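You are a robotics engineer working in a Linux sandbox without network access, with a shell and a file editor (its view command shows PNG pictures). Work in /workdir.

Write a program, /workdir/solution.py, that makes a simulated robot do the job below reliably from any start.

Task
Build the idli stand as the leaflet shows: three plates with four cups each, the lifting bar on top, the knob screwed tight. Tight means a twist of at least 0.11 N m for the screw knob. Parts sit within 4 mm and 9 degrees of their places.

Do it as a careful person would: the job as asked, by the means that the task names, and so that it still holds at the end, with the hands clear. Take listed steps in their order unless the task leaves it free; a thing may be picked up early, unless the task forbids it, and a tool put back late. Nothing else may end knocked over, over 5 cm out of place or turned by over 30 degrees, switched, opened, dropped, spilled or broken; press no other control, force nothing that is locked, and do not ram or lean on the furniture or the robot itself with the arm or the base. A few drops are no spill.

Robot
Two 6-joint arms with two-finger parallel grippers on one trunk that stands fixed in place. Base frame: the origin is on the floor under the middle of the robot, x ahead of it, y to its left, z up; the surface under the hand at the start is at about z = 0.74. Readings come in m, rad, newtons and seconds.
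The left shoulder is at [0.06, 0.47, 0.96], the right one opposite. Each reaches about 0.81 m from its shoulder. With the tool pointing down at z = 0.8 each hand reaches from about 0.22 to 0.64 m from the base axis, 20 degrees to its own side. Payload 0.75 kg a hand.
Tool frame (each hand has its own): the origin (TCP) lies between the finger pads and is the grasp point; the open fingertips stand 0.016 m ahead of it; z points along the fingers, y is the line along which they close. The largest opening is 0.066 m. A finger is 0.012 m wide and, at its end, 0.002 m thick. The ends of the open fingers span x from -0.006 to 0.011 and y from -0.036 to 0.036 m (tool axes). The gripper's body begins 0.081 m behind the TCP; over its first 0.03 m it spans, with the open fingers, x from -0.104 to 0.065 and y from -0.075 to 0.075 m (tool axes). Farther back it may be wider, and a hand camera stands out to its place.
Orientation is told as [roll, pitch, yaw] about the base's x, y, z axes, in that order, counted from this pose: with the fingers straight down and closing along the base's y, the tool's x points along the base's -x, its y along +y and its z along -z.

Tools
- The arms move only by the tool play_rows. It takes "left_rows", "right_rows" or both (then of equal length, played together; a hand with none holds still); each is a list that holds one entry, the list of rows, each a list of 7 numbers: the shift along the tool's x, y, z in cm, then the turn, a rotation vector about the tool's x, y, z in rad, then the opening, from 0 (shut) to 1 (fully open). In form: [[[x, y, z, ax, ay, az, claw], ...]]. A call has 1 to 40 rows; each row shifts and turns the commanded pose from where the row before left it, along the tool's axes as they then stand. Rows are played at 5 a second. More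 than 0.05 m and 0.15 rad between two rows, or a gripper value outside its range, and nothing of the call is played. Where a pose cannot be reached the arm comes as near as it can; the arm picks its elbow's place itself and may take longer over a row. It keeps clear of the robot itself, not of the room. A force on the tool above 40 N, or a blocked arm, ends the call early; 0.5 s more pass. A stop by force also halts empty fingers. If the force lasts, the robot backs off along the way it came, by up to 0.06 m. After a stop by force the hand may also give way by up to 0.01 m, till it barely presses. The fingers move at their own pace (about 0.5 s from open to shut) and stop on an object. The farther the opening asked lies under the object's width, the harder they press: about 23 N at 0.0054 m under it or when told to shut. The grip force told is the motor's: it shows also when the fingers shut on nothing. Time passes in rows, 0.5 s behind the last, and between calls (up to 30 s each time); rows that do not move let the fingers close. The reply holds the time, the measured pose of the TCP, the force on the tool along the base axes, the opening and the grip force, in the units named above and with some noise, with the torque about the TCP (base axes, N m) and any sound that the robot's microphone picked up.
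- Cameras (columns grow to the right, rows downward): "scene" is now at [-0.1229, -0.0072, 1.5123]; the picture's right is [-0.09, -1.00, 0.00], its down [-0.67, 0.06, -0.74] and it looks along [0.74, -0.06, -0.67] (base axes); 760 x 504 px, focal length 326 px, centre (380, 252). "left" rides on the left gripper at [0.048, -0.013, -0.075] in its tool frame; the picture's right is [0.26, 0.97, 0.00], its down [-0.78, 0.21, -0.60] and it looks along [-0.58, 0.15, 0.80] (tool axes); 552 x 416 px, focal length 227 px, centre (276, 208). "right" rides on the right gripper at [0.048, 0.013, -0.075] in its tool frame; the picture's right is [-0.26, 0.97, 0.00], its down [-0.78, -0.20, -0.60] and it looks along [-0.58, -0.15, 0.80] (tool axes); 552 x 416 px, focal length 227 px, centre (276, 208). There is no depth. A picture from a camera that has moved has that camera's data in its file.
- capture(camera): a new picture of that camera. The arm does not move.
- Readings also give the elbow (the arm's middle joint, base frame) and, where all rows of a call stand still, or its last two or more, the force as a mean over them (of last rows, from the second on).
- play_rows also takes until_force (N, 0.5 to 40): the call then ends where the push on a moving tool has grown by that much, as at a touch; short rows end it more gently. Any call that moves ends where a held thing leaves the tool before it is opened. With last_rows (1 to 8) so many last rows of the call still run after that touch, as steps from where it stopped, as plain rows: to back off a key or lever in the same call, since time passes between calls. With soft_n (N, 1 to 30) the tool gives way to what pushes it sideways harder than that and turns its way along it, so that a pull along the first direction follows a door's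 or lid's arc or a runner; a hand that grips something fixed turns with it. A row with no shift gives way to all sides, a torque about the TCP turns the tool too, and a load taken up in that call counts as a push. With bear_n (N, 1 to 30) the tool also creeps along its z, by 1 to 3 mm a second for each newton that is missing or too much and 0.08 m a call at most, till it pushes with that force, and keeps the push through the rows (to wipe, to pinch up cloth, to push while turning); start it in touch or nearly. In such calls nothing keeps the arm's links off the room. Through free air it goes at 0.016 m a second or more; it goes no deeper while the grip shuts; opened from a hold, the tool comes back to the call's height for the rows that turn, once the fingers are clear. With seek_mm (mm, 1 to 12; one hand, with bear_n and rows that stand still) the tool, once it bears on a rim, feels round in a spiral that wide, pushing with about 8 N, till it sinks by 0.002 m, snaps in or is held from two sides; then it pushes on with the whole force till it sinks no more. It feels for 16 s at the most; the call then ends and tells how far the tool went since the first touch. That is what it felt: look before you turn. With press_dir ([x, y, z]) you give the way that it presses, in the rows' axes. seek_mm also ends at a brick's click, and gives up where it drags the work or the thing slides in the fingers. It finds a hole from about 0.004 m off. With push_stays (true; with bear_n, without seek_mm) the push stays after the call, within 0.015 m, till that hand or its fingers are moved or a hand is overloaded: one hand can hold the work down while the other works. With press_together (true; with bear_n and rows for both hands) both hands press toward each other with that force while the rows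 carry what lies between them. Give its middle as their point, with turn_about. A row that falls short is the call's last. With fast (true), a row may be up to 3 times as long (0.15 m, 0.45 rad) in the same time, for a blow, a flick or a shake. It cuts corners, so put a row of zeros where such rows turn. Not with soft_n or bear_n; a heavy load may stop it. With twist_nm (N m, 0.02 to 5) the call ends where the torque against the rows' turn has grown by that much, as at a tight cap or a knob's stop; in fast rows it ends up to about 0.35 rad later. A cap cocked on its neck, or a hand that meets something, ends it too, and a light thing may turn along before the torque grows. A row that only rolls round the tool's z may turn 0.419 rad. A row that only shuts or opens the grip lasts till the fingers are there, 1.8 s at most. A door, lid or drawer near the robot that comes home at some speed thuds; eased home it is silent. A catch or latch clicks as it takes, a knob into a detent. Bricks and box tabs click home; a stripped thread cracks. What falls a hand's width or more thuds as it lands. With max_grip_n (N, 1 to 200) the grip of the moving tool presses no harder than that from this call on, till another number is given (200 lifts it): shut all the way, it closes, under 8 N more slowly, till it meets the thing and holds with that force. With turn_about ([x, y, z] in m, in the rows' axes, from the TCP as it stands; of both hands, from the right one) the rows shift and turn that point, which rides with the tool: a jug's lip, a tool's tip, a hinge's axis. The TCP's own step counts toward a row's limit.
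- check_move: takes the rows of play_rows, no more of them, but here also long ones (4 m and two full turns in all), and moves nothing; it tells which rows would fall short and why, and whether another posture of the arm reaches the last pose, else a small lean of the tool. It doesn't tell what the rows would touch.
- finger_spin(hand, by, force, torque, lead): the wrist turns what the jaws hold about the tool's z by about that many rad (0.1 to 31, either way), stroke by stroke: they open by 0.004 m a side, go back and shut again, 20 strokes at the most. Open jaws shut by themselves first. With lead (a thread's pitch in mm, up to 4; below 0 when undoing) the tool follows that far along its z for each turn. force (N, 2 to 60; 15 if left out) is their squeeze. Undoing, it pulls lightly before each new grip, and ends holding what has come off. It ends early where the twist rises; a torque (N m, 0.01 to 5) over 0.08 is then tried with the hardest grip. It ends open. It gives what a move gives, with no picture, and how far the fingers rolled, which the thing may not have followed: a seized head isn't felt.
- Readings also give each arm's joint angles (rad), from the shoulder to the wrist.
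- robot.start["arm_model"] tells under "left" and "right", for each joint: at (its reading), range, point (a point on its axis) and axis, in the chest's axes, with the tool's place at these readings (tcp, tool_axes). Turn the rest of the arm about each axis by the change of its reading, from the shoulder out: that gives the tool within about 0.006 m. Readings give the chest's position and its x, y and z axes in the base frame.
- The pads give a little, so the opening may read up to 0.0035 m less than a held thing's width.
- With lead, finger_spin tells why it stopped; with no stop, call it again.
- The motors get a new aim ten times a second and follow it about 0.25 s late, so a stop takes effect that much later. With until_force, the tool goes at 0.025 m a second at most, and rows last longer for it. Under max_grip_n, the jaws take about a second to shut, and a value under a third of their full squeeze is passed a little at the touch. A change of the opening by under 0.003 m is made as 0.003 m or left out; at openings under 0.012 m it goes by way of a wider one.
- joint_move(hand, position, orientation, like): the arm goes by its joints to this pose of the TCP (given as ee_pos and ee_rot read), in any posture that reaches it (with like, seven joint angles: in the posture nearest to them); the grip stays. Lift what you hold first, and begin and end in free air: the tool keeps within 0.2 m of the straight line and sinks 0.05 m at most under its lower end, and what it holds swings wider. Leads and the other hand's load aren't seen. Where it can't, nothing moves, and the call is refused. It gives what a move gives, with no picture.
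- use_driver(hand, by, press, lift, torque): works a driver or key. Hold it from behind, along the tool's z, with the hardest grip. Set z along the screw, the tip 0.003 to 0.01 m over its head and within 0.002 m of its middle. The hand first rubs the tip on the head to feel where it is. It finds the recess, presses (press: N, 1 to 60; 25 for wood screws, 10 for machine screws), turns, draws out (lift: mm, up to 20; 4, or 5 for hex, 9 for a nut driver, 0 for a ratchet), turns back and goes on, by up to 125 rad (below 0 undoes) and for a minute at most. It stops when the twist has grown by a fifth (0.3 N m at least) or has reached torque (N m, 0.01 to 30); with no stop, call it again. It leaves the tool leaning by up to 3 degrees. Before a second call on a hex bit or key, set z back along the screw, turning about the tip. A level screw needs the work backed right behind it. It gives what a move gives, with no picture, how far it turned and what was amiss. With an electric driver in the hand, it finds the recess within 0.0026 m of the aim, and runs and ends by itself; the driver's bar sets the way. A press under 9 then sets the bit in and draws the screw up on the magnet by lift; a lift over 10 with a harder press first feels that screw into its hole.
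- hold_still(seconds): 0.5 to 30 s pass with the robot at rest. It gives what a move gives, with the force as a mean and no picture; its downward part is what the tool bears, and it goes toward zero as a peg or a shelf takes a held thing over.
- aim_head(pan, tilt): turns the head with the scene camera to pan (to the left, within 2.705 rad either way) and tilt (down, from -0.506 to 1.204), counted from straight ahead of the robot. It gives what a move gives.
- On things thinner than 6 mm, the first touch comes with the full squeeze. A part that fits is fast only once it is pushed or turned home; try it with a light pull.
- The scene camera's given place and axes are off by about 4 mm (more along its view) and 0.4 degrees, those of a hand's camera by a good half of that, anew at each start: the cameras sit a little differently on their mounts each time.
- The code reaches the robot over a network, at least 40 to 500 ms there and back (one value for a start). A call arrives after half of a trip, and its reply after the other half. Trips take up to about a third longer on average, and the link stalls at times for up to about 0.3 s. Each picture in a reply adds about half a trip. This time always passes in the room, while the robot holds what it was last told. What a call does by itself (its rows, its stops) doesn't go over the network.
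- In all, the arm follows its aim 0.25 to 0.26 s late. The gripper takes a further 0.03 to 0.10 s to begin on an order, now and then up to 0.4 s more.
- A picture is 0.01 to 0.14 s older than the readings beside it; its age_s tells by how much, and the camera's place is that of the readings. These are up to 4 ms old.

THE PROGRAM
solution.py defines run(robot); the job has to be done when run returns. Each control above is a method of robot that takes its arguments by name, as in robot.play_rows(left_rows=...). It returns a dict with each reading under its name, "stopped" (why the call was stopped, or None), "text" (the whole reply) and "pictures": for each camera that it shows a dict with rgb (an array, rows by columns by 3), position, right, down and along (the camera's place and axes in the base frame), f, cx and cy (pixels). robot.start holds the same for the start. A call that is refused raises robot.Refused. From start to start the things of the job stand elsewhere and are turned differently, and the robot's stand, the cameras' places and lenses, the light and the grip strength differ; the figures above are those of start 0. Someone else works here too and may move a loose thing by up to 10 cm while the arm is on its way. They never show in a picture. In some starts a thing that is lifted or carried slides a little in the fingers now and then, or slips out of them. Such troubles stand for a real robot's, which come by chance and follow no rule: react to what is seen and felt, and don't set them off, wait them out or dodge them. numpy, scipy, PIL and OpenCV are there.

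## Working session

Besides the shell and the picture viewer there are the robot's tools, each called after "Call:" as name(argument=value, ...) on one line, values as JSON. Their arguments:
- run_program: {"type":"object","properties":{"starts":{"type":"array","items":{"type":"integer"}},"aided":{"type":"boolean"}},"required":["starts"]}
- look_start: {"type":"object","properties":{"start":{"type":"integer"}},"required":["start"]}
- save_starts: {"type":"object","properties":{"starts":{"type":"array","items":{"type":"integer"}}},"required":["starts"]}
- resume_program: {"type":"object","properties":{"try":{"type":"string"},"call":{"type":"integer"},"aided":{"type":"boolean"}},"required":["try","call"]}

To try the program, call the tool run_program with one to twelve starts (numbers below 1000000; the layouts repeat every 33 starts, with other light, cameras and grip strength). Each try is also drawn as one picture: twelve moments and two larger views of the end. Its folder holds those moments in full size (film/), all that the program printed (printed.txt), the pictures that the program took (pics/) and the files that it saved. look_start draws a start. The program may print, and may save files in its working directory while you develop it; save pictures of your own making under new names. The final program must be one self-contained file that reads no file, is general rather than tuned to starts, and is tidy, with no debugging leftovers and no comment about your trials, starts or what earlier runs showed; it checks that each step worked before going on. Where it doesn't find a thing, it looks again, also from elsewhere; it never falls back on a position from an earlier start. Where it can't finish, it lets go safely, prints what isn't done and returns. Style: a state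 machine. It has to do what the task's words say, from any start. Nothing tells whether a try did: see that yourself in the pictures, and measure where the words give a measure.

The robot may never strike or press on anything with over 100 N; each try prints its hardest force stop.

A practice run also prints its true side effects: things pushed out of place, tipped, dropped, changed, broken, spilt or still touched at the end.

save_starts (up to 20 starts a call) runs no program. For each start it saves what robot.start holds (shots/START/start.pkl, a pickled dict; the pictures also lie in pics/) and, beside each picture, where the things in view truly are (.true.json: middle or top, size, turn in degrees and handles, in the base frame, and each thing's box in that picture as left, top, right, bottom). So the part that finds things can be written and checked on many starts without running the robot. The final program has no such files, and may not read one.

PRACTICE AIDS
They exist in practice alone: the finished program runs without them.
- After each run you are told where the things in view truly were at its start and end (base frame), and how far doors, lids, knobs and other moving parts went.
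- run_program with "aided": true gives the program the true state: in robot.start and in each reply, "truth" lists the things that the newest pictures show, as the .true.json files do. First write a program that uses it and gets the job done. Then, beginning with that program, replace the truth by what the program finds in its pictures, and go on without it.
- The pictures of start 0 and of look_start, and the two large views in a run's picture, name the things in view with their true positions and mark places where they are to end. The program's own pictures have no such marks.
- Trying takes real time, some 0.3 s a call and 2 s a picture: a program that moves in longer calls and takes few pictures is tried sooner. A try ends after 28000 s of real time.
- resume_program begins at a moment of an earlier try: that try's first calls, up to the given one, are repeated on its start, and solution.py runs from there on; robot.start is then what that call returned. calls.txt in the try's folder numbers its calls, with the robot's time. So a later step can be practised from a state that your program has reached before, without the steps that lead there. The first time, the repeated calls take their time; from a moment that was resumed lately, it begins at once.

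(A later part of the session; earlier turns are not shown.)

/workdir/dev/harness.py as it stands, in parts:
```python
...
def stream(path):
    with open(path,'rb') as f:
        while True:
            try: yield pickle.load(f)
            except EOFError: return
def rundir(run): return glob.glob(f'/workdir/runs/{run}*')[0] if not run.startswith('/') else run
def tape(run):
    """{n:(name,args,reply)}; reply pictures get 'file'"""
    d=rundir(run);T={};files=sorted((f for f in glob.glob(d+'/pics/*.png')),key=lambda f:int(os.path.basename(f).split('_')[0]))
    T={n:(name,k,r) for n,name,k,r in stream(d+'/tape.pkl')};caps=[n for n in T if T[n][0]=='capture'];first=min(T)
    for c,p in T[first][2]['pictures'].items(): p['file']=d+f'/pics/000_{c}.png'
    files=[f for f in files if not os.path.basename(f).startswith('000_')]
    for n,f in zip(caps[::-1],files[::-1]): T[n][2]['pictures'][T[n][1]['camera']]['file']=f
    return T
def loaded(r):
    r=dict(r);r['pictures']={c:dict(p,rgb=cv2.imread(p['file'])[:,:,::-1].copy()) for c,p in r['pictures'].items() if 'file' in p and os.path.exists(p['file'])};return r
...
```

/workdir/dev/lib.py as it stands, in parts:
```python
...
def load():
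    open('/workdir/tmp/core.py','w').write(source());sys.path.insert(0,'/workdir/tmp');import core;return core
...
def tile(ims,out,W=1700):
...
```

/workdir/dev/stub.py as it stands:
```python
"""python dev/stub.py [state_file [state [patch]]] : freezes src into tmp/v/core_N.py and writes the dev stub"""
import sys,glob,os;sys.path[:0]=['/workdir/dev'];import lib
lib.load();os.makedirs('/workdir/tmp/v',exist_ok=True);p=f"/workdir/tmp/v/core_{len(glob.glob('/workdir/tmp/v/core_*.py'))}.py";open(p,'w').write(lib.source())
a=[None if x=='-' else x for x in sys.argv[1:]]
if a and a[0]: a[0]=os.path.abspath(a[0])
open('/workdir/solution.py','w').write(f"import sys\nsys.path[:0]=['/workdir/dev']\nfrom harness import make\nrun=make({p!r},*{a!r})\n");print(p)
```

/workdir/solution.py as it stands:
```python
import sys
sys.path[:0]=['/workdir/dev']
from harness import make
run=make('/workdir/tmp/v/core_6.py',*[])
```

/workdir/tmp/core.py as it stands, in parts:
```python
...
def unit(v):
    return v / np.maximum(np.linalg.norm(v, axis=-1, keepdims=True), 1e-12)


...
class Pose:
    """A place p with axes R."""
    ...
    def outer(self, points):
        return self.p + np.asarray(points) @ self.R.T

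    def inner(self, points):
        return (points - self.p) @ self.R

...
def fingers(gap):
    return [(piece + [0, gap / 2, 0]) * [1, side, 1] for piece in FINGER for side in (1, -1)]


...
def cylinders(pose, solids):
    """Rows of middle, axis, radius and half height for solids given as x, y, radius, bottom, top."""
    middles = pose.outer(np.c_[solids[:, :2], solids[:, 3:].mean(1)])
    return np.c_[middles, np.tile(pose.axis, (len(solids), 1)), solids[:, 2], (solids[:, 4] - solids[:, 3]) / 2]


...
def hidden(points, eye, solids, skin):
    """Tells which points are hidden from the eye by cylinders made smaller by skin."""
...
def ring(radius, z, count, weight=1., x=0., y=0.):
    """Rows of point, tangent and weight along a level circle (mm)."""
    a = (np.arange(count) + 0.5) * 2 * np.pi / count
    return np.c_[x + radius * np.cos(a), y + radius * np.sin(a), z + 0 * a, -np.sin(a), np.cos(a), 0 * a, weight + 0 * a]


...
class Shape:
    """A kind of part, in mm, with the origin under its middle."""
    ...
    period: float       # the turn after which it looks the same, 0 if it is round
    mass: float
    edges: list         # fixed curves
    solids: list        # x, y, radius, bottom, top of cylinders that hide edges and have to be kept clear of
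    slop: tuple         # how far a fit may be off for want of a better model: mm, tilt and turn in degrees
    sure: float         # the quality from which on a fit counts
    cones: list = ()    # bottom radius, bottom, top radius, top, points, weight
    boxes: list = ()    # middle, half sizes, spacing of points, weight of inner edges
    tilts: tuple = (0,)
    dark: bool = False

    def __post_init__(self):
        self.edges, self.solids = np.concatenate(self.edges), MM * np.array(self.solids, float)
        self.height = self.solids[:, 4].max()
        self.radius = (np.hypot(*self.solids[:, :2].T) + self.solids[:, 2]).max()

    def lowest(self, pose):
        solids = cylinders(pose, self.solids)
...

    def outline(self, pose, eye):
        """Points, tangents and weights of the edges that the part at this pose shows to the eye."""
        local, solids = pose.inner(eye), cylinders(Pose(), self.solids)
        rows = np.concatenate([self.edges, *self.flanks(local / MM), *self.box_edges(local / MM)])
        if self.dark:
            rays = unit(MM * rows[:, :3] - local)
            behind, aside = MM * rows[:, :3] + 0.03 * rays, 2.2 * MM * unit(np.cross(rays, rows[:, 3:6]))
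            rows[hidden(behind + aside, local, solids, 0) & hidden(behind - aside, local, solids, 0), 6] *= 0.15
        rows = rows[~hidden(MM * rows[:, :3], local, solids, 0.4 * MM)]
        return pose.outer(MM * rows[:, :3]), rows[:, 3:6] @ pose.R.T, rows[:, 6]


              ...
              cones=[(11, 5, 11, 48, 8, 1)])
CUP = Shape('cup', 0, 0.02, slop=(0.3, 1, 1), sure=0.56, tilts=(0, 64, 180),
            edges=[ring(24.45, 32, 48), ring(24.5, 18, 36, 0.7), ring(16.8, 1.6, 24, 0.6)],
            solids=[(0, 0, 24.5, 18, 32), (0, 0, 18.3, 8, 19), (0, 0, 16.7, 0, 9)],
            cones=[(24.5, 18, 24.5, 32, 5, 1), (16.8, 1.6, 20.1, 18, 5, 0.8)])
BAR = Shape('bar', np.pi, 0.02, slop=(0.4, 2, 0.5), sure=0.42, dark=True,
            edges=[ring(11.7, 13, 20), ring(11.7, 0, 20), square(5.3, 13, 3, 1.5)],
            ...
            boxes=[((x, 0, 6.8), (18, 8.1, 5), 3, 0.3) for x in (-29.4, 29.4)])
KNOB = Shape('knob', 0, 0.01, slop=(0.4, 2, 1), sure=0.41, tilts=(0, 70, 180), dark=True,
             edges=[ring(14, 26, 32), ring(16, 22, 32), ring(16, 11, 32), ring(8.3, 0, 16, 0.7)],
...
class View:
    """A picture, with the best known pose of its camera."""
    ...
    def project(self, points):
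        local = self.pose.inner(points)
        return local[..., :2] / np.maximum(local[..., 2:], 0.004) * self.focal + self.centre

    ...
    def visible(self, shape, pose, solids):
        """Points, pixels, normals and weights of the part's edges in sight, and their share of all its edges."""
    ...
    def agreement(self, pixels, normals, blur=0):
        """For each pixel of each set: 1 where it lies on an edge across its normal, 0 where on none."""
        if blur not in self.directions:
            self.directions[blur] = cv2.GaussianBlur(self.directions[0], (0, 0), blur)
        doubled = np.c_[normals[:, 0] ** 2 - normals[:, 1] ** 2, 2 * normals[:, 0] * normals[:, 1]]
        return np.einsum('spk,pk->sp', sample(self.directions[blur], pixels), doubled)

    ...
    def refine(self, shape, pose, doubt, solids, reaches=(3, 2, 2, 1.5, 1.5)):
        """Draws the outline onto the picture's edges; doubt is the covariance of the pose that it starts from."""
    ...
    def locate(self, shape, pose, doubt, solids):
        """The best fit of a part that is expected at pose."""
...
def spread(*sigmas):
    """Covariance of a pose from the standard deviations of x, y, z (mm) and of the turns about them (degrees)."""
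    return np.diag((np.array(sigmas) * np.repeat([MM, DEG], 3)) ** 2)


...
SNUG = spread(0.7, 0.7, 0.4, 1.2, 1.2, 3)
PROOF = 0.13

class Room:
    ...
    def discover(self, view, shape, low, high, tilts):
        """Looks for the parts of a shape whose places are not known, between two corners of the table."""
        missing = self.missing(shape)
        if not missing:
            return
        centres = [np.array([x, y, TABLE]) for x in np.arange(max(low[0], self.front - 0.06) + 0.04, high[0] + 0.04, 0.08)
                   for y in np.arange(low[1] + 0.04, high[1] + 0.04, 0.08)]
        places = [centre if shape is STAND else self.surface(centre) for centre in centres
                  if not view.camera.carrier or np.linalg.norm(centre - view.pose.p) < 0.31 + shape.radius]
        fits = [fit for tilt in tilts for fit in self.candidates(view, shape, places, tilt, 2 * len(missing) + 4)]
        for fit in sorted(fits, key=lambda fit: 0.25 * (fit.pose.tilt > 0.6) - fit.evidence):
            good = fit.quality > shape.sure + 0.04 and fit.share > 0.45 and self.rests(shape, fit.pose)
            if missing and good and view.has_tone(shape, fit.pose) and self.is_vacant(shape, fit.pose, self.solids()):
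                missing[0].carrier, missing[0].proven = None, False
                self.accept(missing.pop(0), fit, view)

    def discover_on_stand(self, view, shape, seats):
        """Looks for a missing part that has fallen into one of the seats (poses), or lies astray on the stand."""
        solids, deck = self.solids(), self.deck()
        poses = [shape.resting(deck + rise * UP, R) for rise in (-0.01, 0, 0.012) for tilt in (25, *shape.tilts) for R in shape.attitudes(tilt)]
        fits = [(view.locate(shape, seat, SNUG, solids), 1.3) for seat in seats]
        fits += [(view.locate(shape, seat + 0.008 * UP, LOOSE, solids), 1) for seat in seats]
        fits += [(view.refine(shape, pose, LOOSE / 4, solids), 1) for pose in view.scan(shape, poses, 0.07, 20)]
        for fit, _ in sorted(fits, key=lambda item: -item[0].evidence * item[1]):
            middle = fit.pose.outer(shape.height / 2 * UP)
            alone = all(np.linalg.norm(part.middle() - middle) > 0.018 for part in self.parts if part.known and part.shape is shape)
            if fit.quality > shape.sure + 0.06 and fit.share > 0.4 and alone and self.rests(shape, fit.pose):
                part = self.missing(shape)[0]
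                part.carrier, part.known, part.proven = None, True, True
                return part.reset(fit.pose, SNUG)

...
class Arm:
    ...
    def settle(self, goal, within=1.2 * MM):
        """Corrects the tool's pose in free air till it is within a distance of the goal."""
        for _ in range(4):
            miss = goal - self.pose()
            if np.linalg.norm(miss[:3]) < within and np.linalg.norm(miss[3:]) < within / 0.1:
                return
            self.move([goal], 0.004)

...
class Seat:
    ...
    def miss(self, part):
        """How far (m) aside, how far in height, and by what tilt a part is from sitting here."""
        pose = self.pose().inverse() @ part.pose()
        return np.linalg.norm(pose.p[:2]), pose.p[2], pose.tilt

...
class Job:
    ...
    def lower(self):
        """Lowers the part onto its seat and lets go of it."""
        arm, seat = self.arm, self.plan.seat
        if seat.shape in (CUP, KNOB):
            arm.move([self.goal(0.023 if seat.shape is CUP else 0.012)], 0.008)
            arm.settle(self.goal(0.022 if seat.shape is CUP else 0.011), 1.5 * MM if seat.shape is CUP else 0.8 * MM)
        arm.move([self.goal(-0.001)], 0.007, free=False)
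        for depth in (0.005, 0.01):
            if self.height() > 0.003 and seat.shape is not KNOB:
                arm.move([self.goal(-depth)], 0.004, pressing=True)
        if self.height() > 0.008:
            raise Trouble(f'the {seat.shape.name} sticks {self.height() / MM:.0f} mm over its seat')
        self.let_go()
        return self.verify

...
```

View /workdir/tmp/a.png

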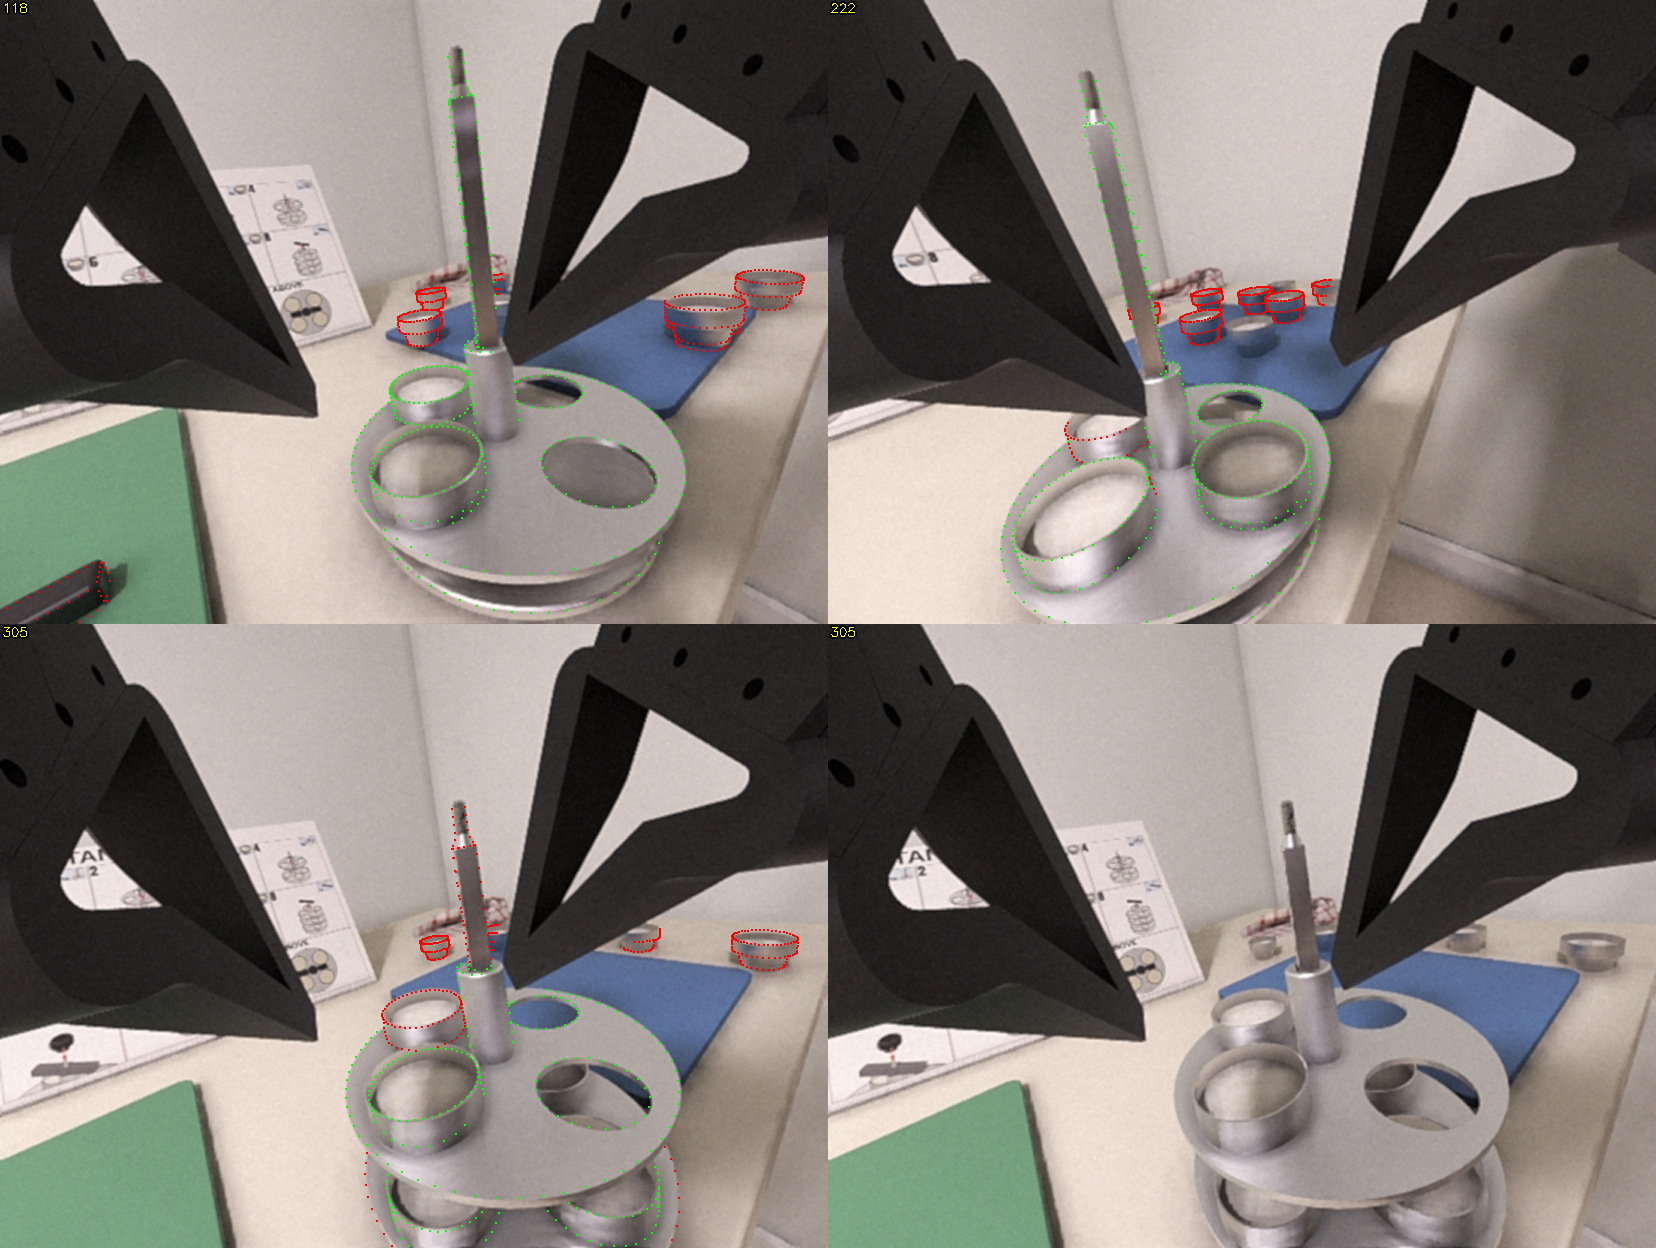

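```bash
cd /workdir && cat tmp/joint.py tmp/cupfit.py | cut -c1-260 | head -60; cat > tmp/z.py <<'EOF'
import sys;sys.path[:0]=['/workdir/dev'];from lib import *;load();from core import *;import harness as H
ims=[]
for run,n,box in(('017_start6',222,(330,0,480,150)),('017_start6',305,(200,50,350,200)),('017_start3',97,(190,30,340,180)),('017_start3',103,(190,80,340,230))):
    T=H.tape(run);p=list(H.loaded(T[n][2])['pictures'].values())[0];im=p['rgb'][box[1]:box[3],box[0]:box[2]][::-1,::-1,::-1];ims.append(cv2.resize(im,None,fx=2.8,fy=2.8,interpolation=cv2.INTER_CUBIC))
tile(ims,'/workdir/tmp/a.png')
EOF
python tmp/z.py
```

```text
from cupfit import *
def allrows(sh,pose,eye):
    local=pose.inner(eye);rows=np.concatenate([sh.edges,*sh.flanks(local/MM),*sh.box_edges(local/MM)]);return rows,local
def joint(build,x0,items,prior,rounds=10,pose_sd=spread(3,3,3,5,5,5),reach0=3,solids=None):
    x=np.array(x0,float);poses=[p for v,p in items];n=len(x);prior=np.array(prior,float)
    for it in range(rounds):
        reach=reach0 if it<rounds//2 else 2;N=n+6*len(items);A=np.zeros((N,N));b=np.zeros(N);sh=build(*x);shs=[build(*(x+.05*np.eye(n)[k])) for k in range(n)];res=[]
        A[:n,:n]+=np.diag(1/prior**2);b[:n]+=(np.array(x0)-x)/prior**2
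        for i,(v,p0) in enumerate(items):
            p=poses[i];rows,local=allrows(sh,p,v.pose.p);keep=~hidden(MM*rows[:,:3],local,cylinders(Pose(),sh.solids),.4*MM)
            P=p.outer(MM*rows[:,:3]);u=v.project(P);keep&=sample(v.free,u[None])[0]>.99
            al=unit(v.project(P+1e-4*rows[:,3:6]@p.R.T)-u);nr=al[:,::-1]*[1,-1];off,tr=v.edges(u,nr,reach);tr=tr*keep*rows[:,6]/(1+(off/(.5*reach))**2)**2/.5**2
            J=np.zeros((len(P),N));J[:,n+6*i:n+6*i+6]=np.einsum('pk,pkj->pj',nr,v.slopes(P,p.p))
            for k in range(n):
                r2,_=allrows(shs[k],p,v.pose.p)
                if len(r2)==len(rows): J[:,k]=((v.project(p.outer(MM*r2[:,:3]))-u)*nr).sum(1)/.05
            A+=J.T@(tr[:,None]*J);b+=J.T@(tr*off);s=slice(n+6*i,n+6*i+6);F=np.linalg.inv(pose_sd);A[s,s]+=F;b[s]+=F@(p0-p);res.append(np.sqrt((tr*off**2).sum()/tr.sum()))
        d=np.linalg.solve(A,b);x+=d[:n];poses=[p.moved(d[n+6*i:n+6*i+6]) for i,p in enumerate(poses)]
    print(np.round(x,2),'sd',np.round(np.sqrt(np.diag(np.linalg.inv(A))[:n]),2),'rms',np.round(res,2));return x,poses
def cup(ri,zb,zi,r1,r0,z0,rb):
    return Shape('cup',0,.04,[ring(24.5,32,96),ring(ri,32,96,.7),ring(24.5,zb,72,1),ring(ri,zi,72,.6),ring(r0,z0,48,1)],[(0,0,24.5,zb,25),(0,0,r0,z0,19)],cones=[(24.5,zb,24.5,32,8,1),(r0,z0,r1,zb,10,1)])
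if __name__=='__main__':
    L=[('013_start10',101,6),('013_start3',101,10),('013_start3',99,10),('013_start10',97,6),('013_start3',74,7),('013_start3',95,10)]
    G=[get(*l) for l in L];items=[(v,p) for v,p,_ in G]
    x,poses=joint(cup,[23.2,17.5,25,19,17,1.5,16],items,[1,2,2,2,2,2,2],14,reach0=4)
    sh=cup(*x);tile([overlay(v,[(v.visible(sh,p,np.zeros((0,8)))[1],(0,0,255))],3.6,'fit',rgb,'') for (v,_,rgb),p in zip(G,poses)],'/workdir/tmp/a.png')
    for (v,p0,_),p in zip(G,poses): print(np.round((p-p0)*np.repeat([1e3,57.3],3),1),p.tilt/DEG,p.p)
import sys;sys.path[:0]=['/workdir/dev'];from lib import *;load();from core import *;import harness as H
class FC:
    def __init__(s,d): s.d=d
    def pose(s): return Pose(*s.d['cam'])
    def blinds(s): return [Pose(*s.d['tool']).outer(p) for p in fingers(s.d['gap'])]
def get(run,n,i):
    T=H.tape(run);d={d['n']:d for d in H.stream(H.rundir(run)+'/looks.pkl')}[n];pic=H.loaded(T[n][2])['pictures'][d['side']];x=d['parts'][i];return View(pic,FC(d)),Pose(x[3],x[4]),pic['rgb']
if __name__=='__main__':
  ims=[]
  for run,n,i in(('013_start10',101,6),('013_start3',78,7),('013_start3',82,7),('013_start3',101,10),('013_start10',97,6),('013_start3',106,10)):
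    v,p,rgb=get(run,n,i);u=v.visible(CUP,p,np.zeros((0,8)))[1];ims.append(overlay(v,[(u,(0,0,255))],3.6,'fit',rgb,str(n)))
  tile(ims,'/workdir/tmp/a.png')
```

View /workdir/tmp/a.png

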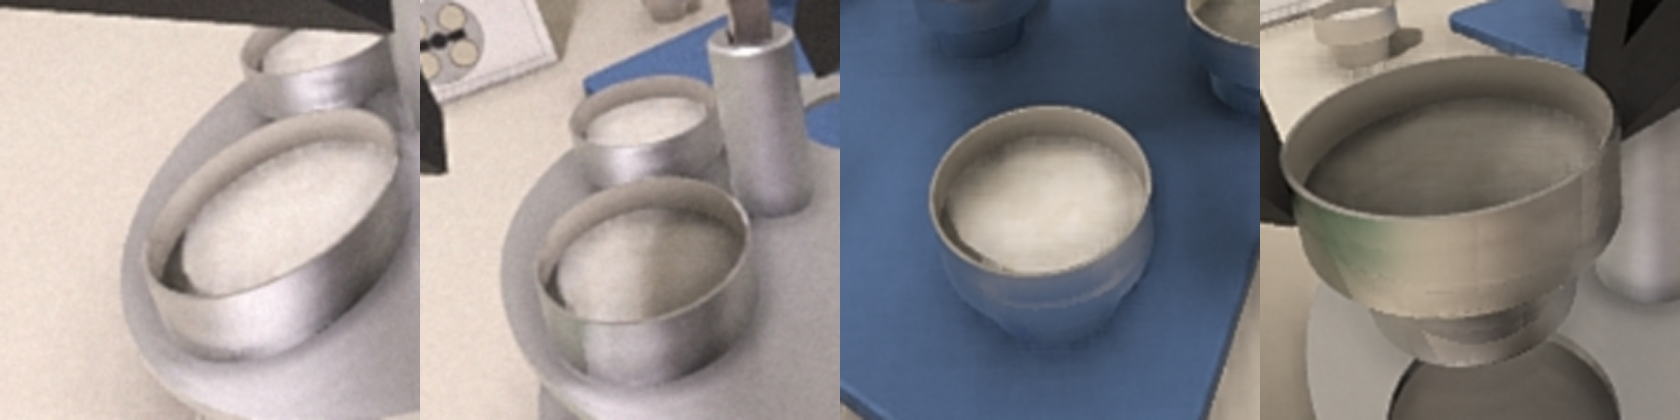

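```bash
cd /workdir && cat > tmp/cupdata.py <<'EOF'
import sys;sys.path[:0]=['/workdir/dev'];from lib import *;load();from core import *;import harness as H
class FC:
    def __init__(s,d): s.d=d
    def pose(s): return Pose(*s.d['cam'])
    def blinds(s): return [Pose(*s.d['tool']).outer(p) for p in fingers(s.d['gap'])]
def looks(run,nmax=400,every=1):
    T=H.tape(run)
    for k,d in enumerate(H.stream(H.rundir(run)+'/looks.pkl')):
        if d['n']>nmax: break
        if k%every: continue
        pic=H.loaded(T[d['n']][2])['pictures'][d['side']];d['P']=[(globals()[x[0].upper()],Pose(x[3],x[4]),x[2],i) for i,x in enumerate(d['parts']) if x[1]]
        yield d,View(pic,FC(d)),pic['rgb']
def others(d,i): return np.concatenate([np.zeros((0,8))]+[cylinders(p,s.solids) for s,p,_,j in d['P'] if j!=i])
EOF
cat > tmp/pit.py <<'EOF'
from cupdata import *
rs,zs=np.arange(18,24.1,.5),np.arange(18,30.1,.5);S=np.zeros((len(rs),len(zs)));N=0
for run,nm in(('017_start3',140),('017_start6',300),('017_start4',60)):
  for d,v,rgb in looks(run,nm):
    for s,p,ok,i in d['P']:
        if s is CUP and ok and np.linalg.norm(p.p-v.pose.p)<.2 and p.tilt<.06:
            f=v.refine(CUP,p,spread(1,1,1,1,1,1),others(d,i))
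            if f.quality<.7 or f.share<.9: continue
            p=f.pose;e=p.inner(v.pose.p)/MM;N+=1
            for a,r in enumerate(rs):
                for b,z in enumerate(zs):
                    R=ring(r,z,48);x=R[:,:3]+(e-R[:,:3])*((32-z)/(e[2]-z));R=R[np.hypot(x[:,0],x[:,1])<22]
                    if len(R)<5: continue
                    P=p.outer(R[:,:3]*MM);u=v.project(P);al=unit(v.project(P+1e-4*R[:,3:6]@p.R.T)-u);S[a,b]+=v.agreement(u[None],al[:,::-1]*[1,-1])[0].mean()
print(N);print('   ',zs[4:20]);
for a,r in enumerate(rs): print(r,np.round(100*S[a,4:20]/N).astype(int))
EOF
cd tmp && timeout 500 python pit.py
```

```text
12
    [20.  20.5 21.  21.5 22.  22.5 23.  23.5 24.  24.5 25.  25.5 26.  26.5 27.  27.5]
18.0 [13 15 19 23 30 36 39 44 48 49 49 47 47 45 43 39]
18.5 [15 19 24 30 36 41 46 50 52 52 51 51 50 50 47 43]
19.0 [19 24 30 37 43 47 52 54 56 55 54 54 53 52 49 46]
19.5 [24 29 37 44 49 53 56 57 57 56 56 56 55 53 50 48]
20.0 [30 37 44 49 54 57 58 58 57 57 57 56 54 51 50 49]
20.5 [37 45 50 54 57 59 60 58 58 57 57 56 52 49 48 47]
21.0 [45 51 54 57 60 59 58 58 58 57 55 52 49 47 46 45]
21.5 [49 53 57 60 60 59 58 56 56 55 53 50 47 46 45 46]
22.0 [53 56 58 60 59 57 57 56 55 54 50 48 47 47 48 49]
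22.5 [55 58 59 57 55 55 55 56 54 52 49 48 48 49 50 51]
23.0 [57 59 58 56 55 56 56 55 53 51 50 50 51 52 53 54]
23.5 [60 59 58 57 58 59 59 56 53 51 51 52 45 46 48 49]
24.0 [60 59 58 59 60 60 57 53 43 43 43 44 46 47 49 50]
```

```bash
cd /workdir && cat > tmp/e3.py <<'EOF'
import sys;sys.path[:0]=['/workdir/dev'];from ed import *
sub('b',"    tilts: tuple = (0,)\n","    sunk: list = ()     # curves inside, seen through the open top\n    tilts: tuple = (0,)\n")
sub('b','''        rows = rows[~hidden(MM * rows[:, :3], local, solids, 0.4 * MM)]
''','''        rows = np.concatenate([rows[~hidden(MM * rows[:, :3], local, solids, 0.4 * MM)], *self.sunk_edges(local / MM)])
''')
sub('b','''    def outline(self, pose, eye):
        """Points, tangents and weights of the edges''','''    def sunk_edges(self, eye):
        top = self.height / MM
        for rows in self.sunk if eye[2] > top else ():
            exits = rows[:, :2] + (eye[:2] - rows[:, :2]) * (top - rows[:, 2:3]) / (eye[2] - rows[:, 2:3])
            yield rows[np.linalg.norm(exits, axis=1) < 0.9 * self.radius / MM]

    def outline(self, pose, eye):
        """Points, tangents and weights of the edges''')
sub('b',"ring(16.8, 1.6, 24, 0.6)],\n","ring(16.8, 1.6, 24, 0.6)], sunk=[ring(21.5, 22, 40, 0.7)],\n")
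EOF
python tmp/e3.py; cat > tmp/cupq.py <<'EOF'
from cupdata import *
import pickle,collections
# dataset: (view, pose, solids, kind); kinds by truth
D=[]
for run,nm in(('017_start3',140),('017_start6',380),('017_start4',95),('017_start7',240)):
  for d,v,rgb in looks(run,nm):
    tr=[np.array(t['centre']) for t in d['truth'] if 'cup' in t['name']];TP=[(np.array(t['centre']),t['yaw']) for t in d['truth'] if 'plate' in t['name']]
    for s,p,ok,i in d['P']:
        if s is CUP and np.linalg.norm(p.p-v.pose.p)<.3 and p.p[2]<.752 and p.tilt<.1 and tr and min(np.linalg.norm(c-p.outer([0,0,.016])) for c in tr)<.011 and not any(np.linalg.norm((p.p-c)[:2])<.07 for c,_ in TP):
            if v.visible(CUP,p,others(d,i))[4]>.45: D.append((v,p,others(d,i),'mat' if p.p[2]>.745 else 'table',run,d['n']))
        if s is PLATE and ok and .76<p.p[2]<.83 and np.linalg.norm(p.p-v.pose.p)<.28 and np.linalg.norm((p.p-d['P'][0][1].p)[:2])<.005:
            for h in HOLES:
                q=p@Pose(MM*(h-14.5*UP));near=[np.linalg.norm(c-q.outer([0,0,.016])) for c in tr]+[9]
                sol=np.concatenate([np.zeros((0,8))]+[cylinders(x,s2.solids) for s2,x,_,j in d['P'] if np.linalg.norm(x.p-q.p)>.015 or s2 is not CUP])
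                if v.visible(CUP,q,sol)[4]>.25 and sum(x<.04 for x in near)<2:
                    if min(near)<.011: D.append((v,q,sol,'seat',run,d['n']))
                    elif min(near)>.04: D.append((v,q,sol,'empty',run,d['n']))
def ev(shape):
    R=collections.defaultdict(list)
    for v,p,sol,k,run,n in D:
        f=v.locate(shape,p,2*(SNUG if k in('seat','empty') else spread(.7,.7,.4,.4,.4,1))+spread(1,1,1,1,1,1),sol);R[k].append((f.quality,np.linalg.norm(f.pose.outer([0,0,.025])-p.outer([0,0,.025]))*1e3,f.pose.tilt/DEG))
    for k,x in R.items(): x=np.array(x);print('  ',k,len(x),'q',np.round(np.percentile(x[:,0],[0,5,25,50,95,100]),2),'shift',np.round(np.percentile(x[:,1],[50,95]),1),'tilt',np.round(np.percentile(x[:,2],[50,95]),1))
def cup(wp,ws,wf,wc=1,r=24.45): return Shape('cup',0,.02,[ring(r,32,48),ring(24.5,18,36,ws),ring(16.8,1.6,24,wf)],CUP.solids/MM,(.3,1,1),.56,cones=[(24.5,18,24.5,32,5,wc),(16.8,1.6,20.1,18,5,.8*wc)],sunk=[ring(21.5,22,40,wp)] if wp else [])
for a in((0,.7,.6),(.7,.7,.6),(.7,.35,.6),(1,.35,.4),(.7,.35,.4,1,24.1),(.7,.35,.4,.6)): print(a);ev(cup(*a))
EOF
cd tmp && timeout 550 python cupq.py
```

```text
(0, 0.7, 0.6)
   mat 116 q [0.37 0.48 0.73 0.82 0.92 0.96] shift [1.3 2.6] tilt [0.8 2.5]
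   table 19 q [0.63 0.63 0.72 0.77 0.89 0.91] shift [1.2 2.4] tilt [1.1 1.9]
   empty 135 q [-0.19 -0.09  0.04  0.11  0.36  0.64] shift [3.4 6.6] tilt [2.4 7.8]
   seat 22 q [0.53 0.59 0.63 0.68 0.78 0.79] shift [1.4 3.1] tilt [1.3 4.1]
(0.7, 0.7, 0.6)
   mat 116 q [0.37 0.48 0.7  0.77 0.85 0.87] shift [1.2 2.4] tilt [0.7 2.5]
   table 19 q [0.6  0.64 0.71 0.75 0.83 0.85] shift [1.  2.3] tilt [1.1 1.9]
   empty 135 q [-0.19 -0.06  0.1   0.18  0.37  0.52] shift [4.2 7.1] tilt [3.  8.2]
   seat 22 q [0.51 0.54 0.59 0.65 0.76 0.79] shift [1.3 2.5] tilt [1.7 3.5]
(0.7, 0.35, 0.6)
   mat 116 q [0.36 0.49 0.72 0.79 0.86 0.88] shift [1.2 2.3] tilt [0.7 2.6]
   table 19 q [0.63 0.66 0.71 0.76 0.83 0.83] shift [1.1 2.3] tilt [1.  1.9]
   empty 135 q [-0.21 -0.08  0.08  0.19  0.38  0.54] shift [4.5 7.3] tilt [3.1 7.4]
   seat 22 q [0.54 0.55 0.61 0.65 0.74 0.79] shift [1.5 2.4] tilt [1.6 3.4]
(1, 0.35, 0.4)
   mat 116 q [0.37 0.5  0.7  0.77 0.84 0.87] shift [1.1 2.4] tilt [0.8 2.6]
   table 19 q [0.62 0.62 0.71 0.75 0.8  0.81] shift [1.1 2.4] tilt [1.1 2. ]
   empty 135 q [-0.21 -0.06  0.09  0.23  0.39  0.56] shift [4.4 7.6] tilt [3.3 6.8]
   seat 22 q [0.53 0.53 0.6  0.64 0.73 0.79] shift [1.5 2.5] tilt [1.2 3.4]
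(0.7, 0.35, 0.4, 1, 24.1)
   mat 116 q [0.37 0.5  0.72 0.79 0.84 0.88] shift [0.9 2.4] tilt [1.1 3.1]
   table 19 q [0.64 0.67 0.71 0.76 0.83 0.84] shift [0.8 1.2] tilt [0.7 1.3]
   empty 135 q [-0.23 -0.06  0.08  0.18  0.38  0.54] shift [4.3 7.5] tilt [2.9 6.9]
   seat 22 q [0.54 0.54 0.62 0.68 0.75 0.78] shift [1.2 2. ] tilt [1.4 3.2]
(0.7, 0.35, 0.4, 0.6)
   mat 116 q [0.41 0.52 0.73 0.79 0.86 0.89] shift [1.1 2.2] tilt [0.8 2.5]
   table 19 q [0.63 0.65 0.7  0.76 0.82 0.83] shift [1.1 2.2] tilt [1.1 2. ]
   empty 135 q [-0.18 -0.07  0.09  0.19  0.39  0.63] shift [4.  7.2] tilt [2.9 7.1]
   seat 22 q [0.55 0.55 0.6  0.65 0.77 0.79] shift [1.3 2.7] tilt [1.6 3.4]
```

```bash
cd /workdir && cat > tmp/e4.py <<'EOF'
import sys;sys.path[:0]=['/workdir/dev'];from ed import *
sub('b',"edges=[ring(24.45, 32, 48), ring(24.5, 18, 36, 0.7), ring(16.8, 1.6, 24, 0.6)]","edges=[ring(24.15, 32, 48), ring(24.5, 18, 36, 0.4), ring(16.8, 1.6, 24, 0.5)]")
sub('b',"slop=(0.3, 1, 1), sure=0.56","slop=(0.3, 1, 1), sure=0.5")
sub('e',"fit.quality > shape.sure + 0.04 and","fit.quality > shape.sure + 0.06 and")
sub('e',"PROOF = 0.13","PROOF = 0.15")
sub('b',"slop=(0.4, 2, 1), sure=0.41","slop=(0.4, 2, 1), sure=0.39")
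sub('b',"slop=(0.4, 2, 0.5), sure=0.42","slop=(0.4, 2, 0.5), sure=0.4")
EOF
python tmp/e4.py; cat tmp/det.py | cut -c1-250; grep "  move r" runs/017_start6/log.txt | sed -n 12,50p | cut -c1-110
```

```text
import sys;sys.path[:0]=['/workdir/dev']
from lib import *
c=load();from core import *
import time
ims=[];runs=sys.argv[1:] or [f'006_start{s}' for s in range(12)]+['008_start12','008_start23']
for run in runs:
    L=pickle.load(open(f'/workdir/runs/{run}/log.pkl','rb'));l=[l for l in L if l['cam']=='scene'][0];r=Room();t0=time.time()
    cam=Camera(r.estimate,picture_pose(l['pic']),spread(4,4,4,.4,.4,.4));v=View(l['pic'],cam);ok=r.find_mats(v);Q={}
    acc=r.accept
    def a2(p,f,v): Q[p]=f.quality;acc(p,f,v)
    r.accept=a2
    for sh,lo,hi in((STAND,(.3,-.15),(.65,.1)),(PLATE,(.25,.05),(.75,.52)),(BAR,(.22,0),(.7,.5)),(KNOB,(.22,0),(.7,.5)),(CUP,(.22,-.55),(.8,.05))): r.discover(v,sh,lo,hi,sh.tilts[:2] if sh is CUP else (0,))
    out=[]
    for sh in(STAND,PLATE,CUP):
        T=[t for t in l['truth'] if t['name'].endswith(sh.name)];P=[p for p in r.parts if p.shape is sh and p.known];e=[]
        for p in P:
            t=min(T,key=lambda t:np.linalg.norm(p.middle()-t['centre']));d=np.linalg.norm(p.middle()-t['centre'])*1e3;e.append(d)
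            if d>12 or abs(p.pose().tilt/DEG-t['tilt'])>12: out.append(f'[{sh.name} d{d:.0f} tilt{p.pose().tilt/DEG:.0f}/{t["tilt"]} q{Q[p]:.2f}]')
        out.append(f'{sh.name} {len(P)} e{np.median(e):.1f} q{min(Q[p] for p in P):.2f}' if P else 'no '+sh.name)
    print(run,'%.1fs'%(time.time()-t0),np.ravel(r.mats).round(3),*out,[round(float(Q.get(p,0)),2) for p in(r.bar,r.knob)])
    ims.append(cv2.resize(overlay(v,[(v.visible(p.shape,p.pose(),r.solids(p))[1],(0,0,255)) for p in r.parts if p.known],3,'fit'),(850,360),interpolation=cv2.INTER_AREA))
tile(ims[:6],'/workdir/tmp/a.png')
  40    106       move r 0.008 miss [ 0.7 -0.6  0.6] [-0.1 -0.2  0.3] F [-4.7 -5.4  1.6]
  42    113       move r 0.008 miss [ 3.4 -2.5 -4.3] [-0.   0.1 -0.1] F [ 1.9 -4.6  0.3]
  43    115       move r 0.004 miss [ 4.1 -3.8 -4.4] [-0.   0.1 -0.3] F [ 0.9 -8.4  0.9]
  45    119       move r 0.012 miss [0.5 1.1 1.1] [0.1 0.1 0.3] F [-2.9 -8.6  1.2]
  48    131       move r 0.035 miss [-1.4  1.7 -2.3] [ 0.5  0.8 -0. ] F [2.2 1.1 2.3]
  50    140       move r 0.035 miss [-0.2 -1.1  0.2] [0.2 0.3 0.1] F [ 1.   2.3 -0.8]
  52    145       move r 0.035 miss [ 0.8 -0.7 -1.1] [ 0.   0.2 -0.2] F [ 2.8  1.2 -0.2]
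  79    217       move r 0.035 miss [1.1 1.4 0.5] [ 0.2 -0.1 -0.2] F [-4.5 -2.3  0.4]
  81    222       move r 0.008 miss [-0.4  0.5  0.4] [ 0.3  0.4 -0.2] F [1.7 0.4 2.2]
  83    226       move r 0.012 miss [0.2 2.1 1.5] [0.3 0.  0. ] F [-1.  -0.4 -3.1]
  85    232       move r 0.022 miss [-1.2  0.7 -0.3] [0.1 0.3 0.2] F [ 8.3  4.8 -2. ]
  87    235       move r 0.008 miss [-1.8 -0.5 -0.5] [-0.1  0.2  0. ] F [-0.6 -1.3  1.8]
  88    236       move r 0.004 miss [ 0.   0.4 -1.6] [-0.1  0.1  0. ] F [-1.  -0.9  1.1]
  89    238       move r 0.004 miss [0.6 0.1 1.6] [ 0.2 -0.3 -0.1] F [ 7.5  4.9 -2.4]
  90    239       move r 0.004 miss [-1.1 -0.6 -0.2] [-0.2  0.2  0. ] F [-6.4 -3.2 -0.4]
  91    241       move r 0.007 miss [-0.8  0.4  1.7] [ 0.   0.4 -0. ] F [-2.6 -1.8  0.7]
  93    246       move r 0.008 miss [-1.2 -1.1 -1.4] [-0.1  0.3  0.3] F [ 0.8  0.1 -2.1]
  96    258       move r 0.035 miss [ 1.3 -2.   1.3] [-0.4 -0.6 -0.1] F [-2.8 -3.3  1.5]
  98    263       move r 0.008 miss [ 1.2 -1.3  1.7] [-0.1 -0.3  0.3] F [-3.7 -2.6  1.7]
  99    265       move r 0.004 miss [2.  0.9 0.4] [ 0.  -0.4  0.3] F [-3.5 -2.9  0.4]
 100    266       move r 0.004 miss [1.7 1.1 0.4] [ 0.1 -0.3  0.2] F [ 1.5  0.1 -2.6]
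 101    268       move r 0.004 miss [1.3 0.9 1.3] [ 0.3 -0.4 -0.1] F [ 3.8  4.  -3.1]
 102    270       move r 0.004 miss [0.4 0.9 0.9] [ 0.3 -0.1  0. ] F [ 1.   0.1 -0.7]
 104    274       move r 0.012 miss [-0.2  1.  -0.7] [-0.2  0.4  0.1] F [-0.1 -1.9 -2.7]
 107    289       move r 0.022 miss [-1.9 -0.2 -0.2] [0.  0.  0.5] F [-4.1 -7.  -0.7]
 110    293       move r 0.008 miss [-2.2 -0.6 -1.5] [-0.  -0.1 -0. ] F [-1.8 -4.   1.3]
 111    294       move r 0.004 miss [-1.2 -0.8 -1.2] [ 0.  -0.2 -0.2] F [-2.8 -4.8  1.4]
 112    296       move r 0.004 miss [ 0.8 -0.  -1.6] [-0.2 -0.1  0. ] F [-3.1 -8.3  1.1]
 113    297       move r 0.004 miss [-0.5 -1.7  2.4] [ 0.   0.1 -0.2] F [ 2.9  7.4 -3.1]
 114    299       move r 0.004 miss [-0.3 -0.3  1.2] [-0.1 -0.1  0.1] F [-3.3 -7.4 -0.5]
 115    301       move r 0.007 miss [-0.2  0.1  1.7] [-0.1 -0.2 -0. ] F [-2.9 -4.9  0.7]
 117    305       move r 0.008 miss [-1.1  1.6  0.7] [ 0.2 -0.1  0.2] F [ 0.9  0.3 -1.2]
 120    311       move r 0.008 miss [ 0.4 -0.3  1.3] [ 0.1  0.1 -0. ] F [ 0.  -0.7 -2.8]
 122    325       move r 0.035 miss [ 1.9 -1.1  2.9] [0.  0.3 0.1] F [3.2 1.  2.8]
 126    340       move r 0.035 miss [ 0.2 -0.7 -1.9] [-0.2  0.4 -0. ] F [-5.2 -4.4  1.2]
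 128    344       move r 0.008 miss [-0.  -0.5  0. ] [-0.1  0.2 -0.2] F [-6.4 -5.2  2.5]
 130    349       move r 0.012 miss [ 0.1 -0.1 -1.1] [ 0.   0.2 -0.3] F [ 1.6  1.3 -3.2]
 134    372       move r 0.022 miss [-1.3 -0.4 -2.6] [-0.1  0.4  0.4] F [-4.7 -8.   0.1]
 136    374       move r 0.008 miss [1.9 0.7 1.5] [-0.1 -0.1  0.4] F [-1.5 -1.   2.3]
```

```bash
cd /workdir && cat > tmp/e5.py <<'EOF'
import sys;sys.path[:0]=['/workdir/dev'];from ed import *
sub('f',"if np.linalg.norm(miss[:3]) < within and","if np.linalg.norm(miss[:3] * [1, 1, 0.6]) < within and")
sub('h',"1.5 * MM if seat.shape is CUP else 0.8 * MM","1.8 * MM if seat.shape is CUP else 0.8 * MM")
EOF
python tmp/e5.py; python dev/stub.py; rm -rf runs/017_start7/pics/{[3-9][0-9][0-9],[0-9][0-9][0-9][0-9]}_* ; du -sh runs/017_start7
```

```text
/workdir/tmp/v/core_7.py
1.3G	runs/017_start7
```

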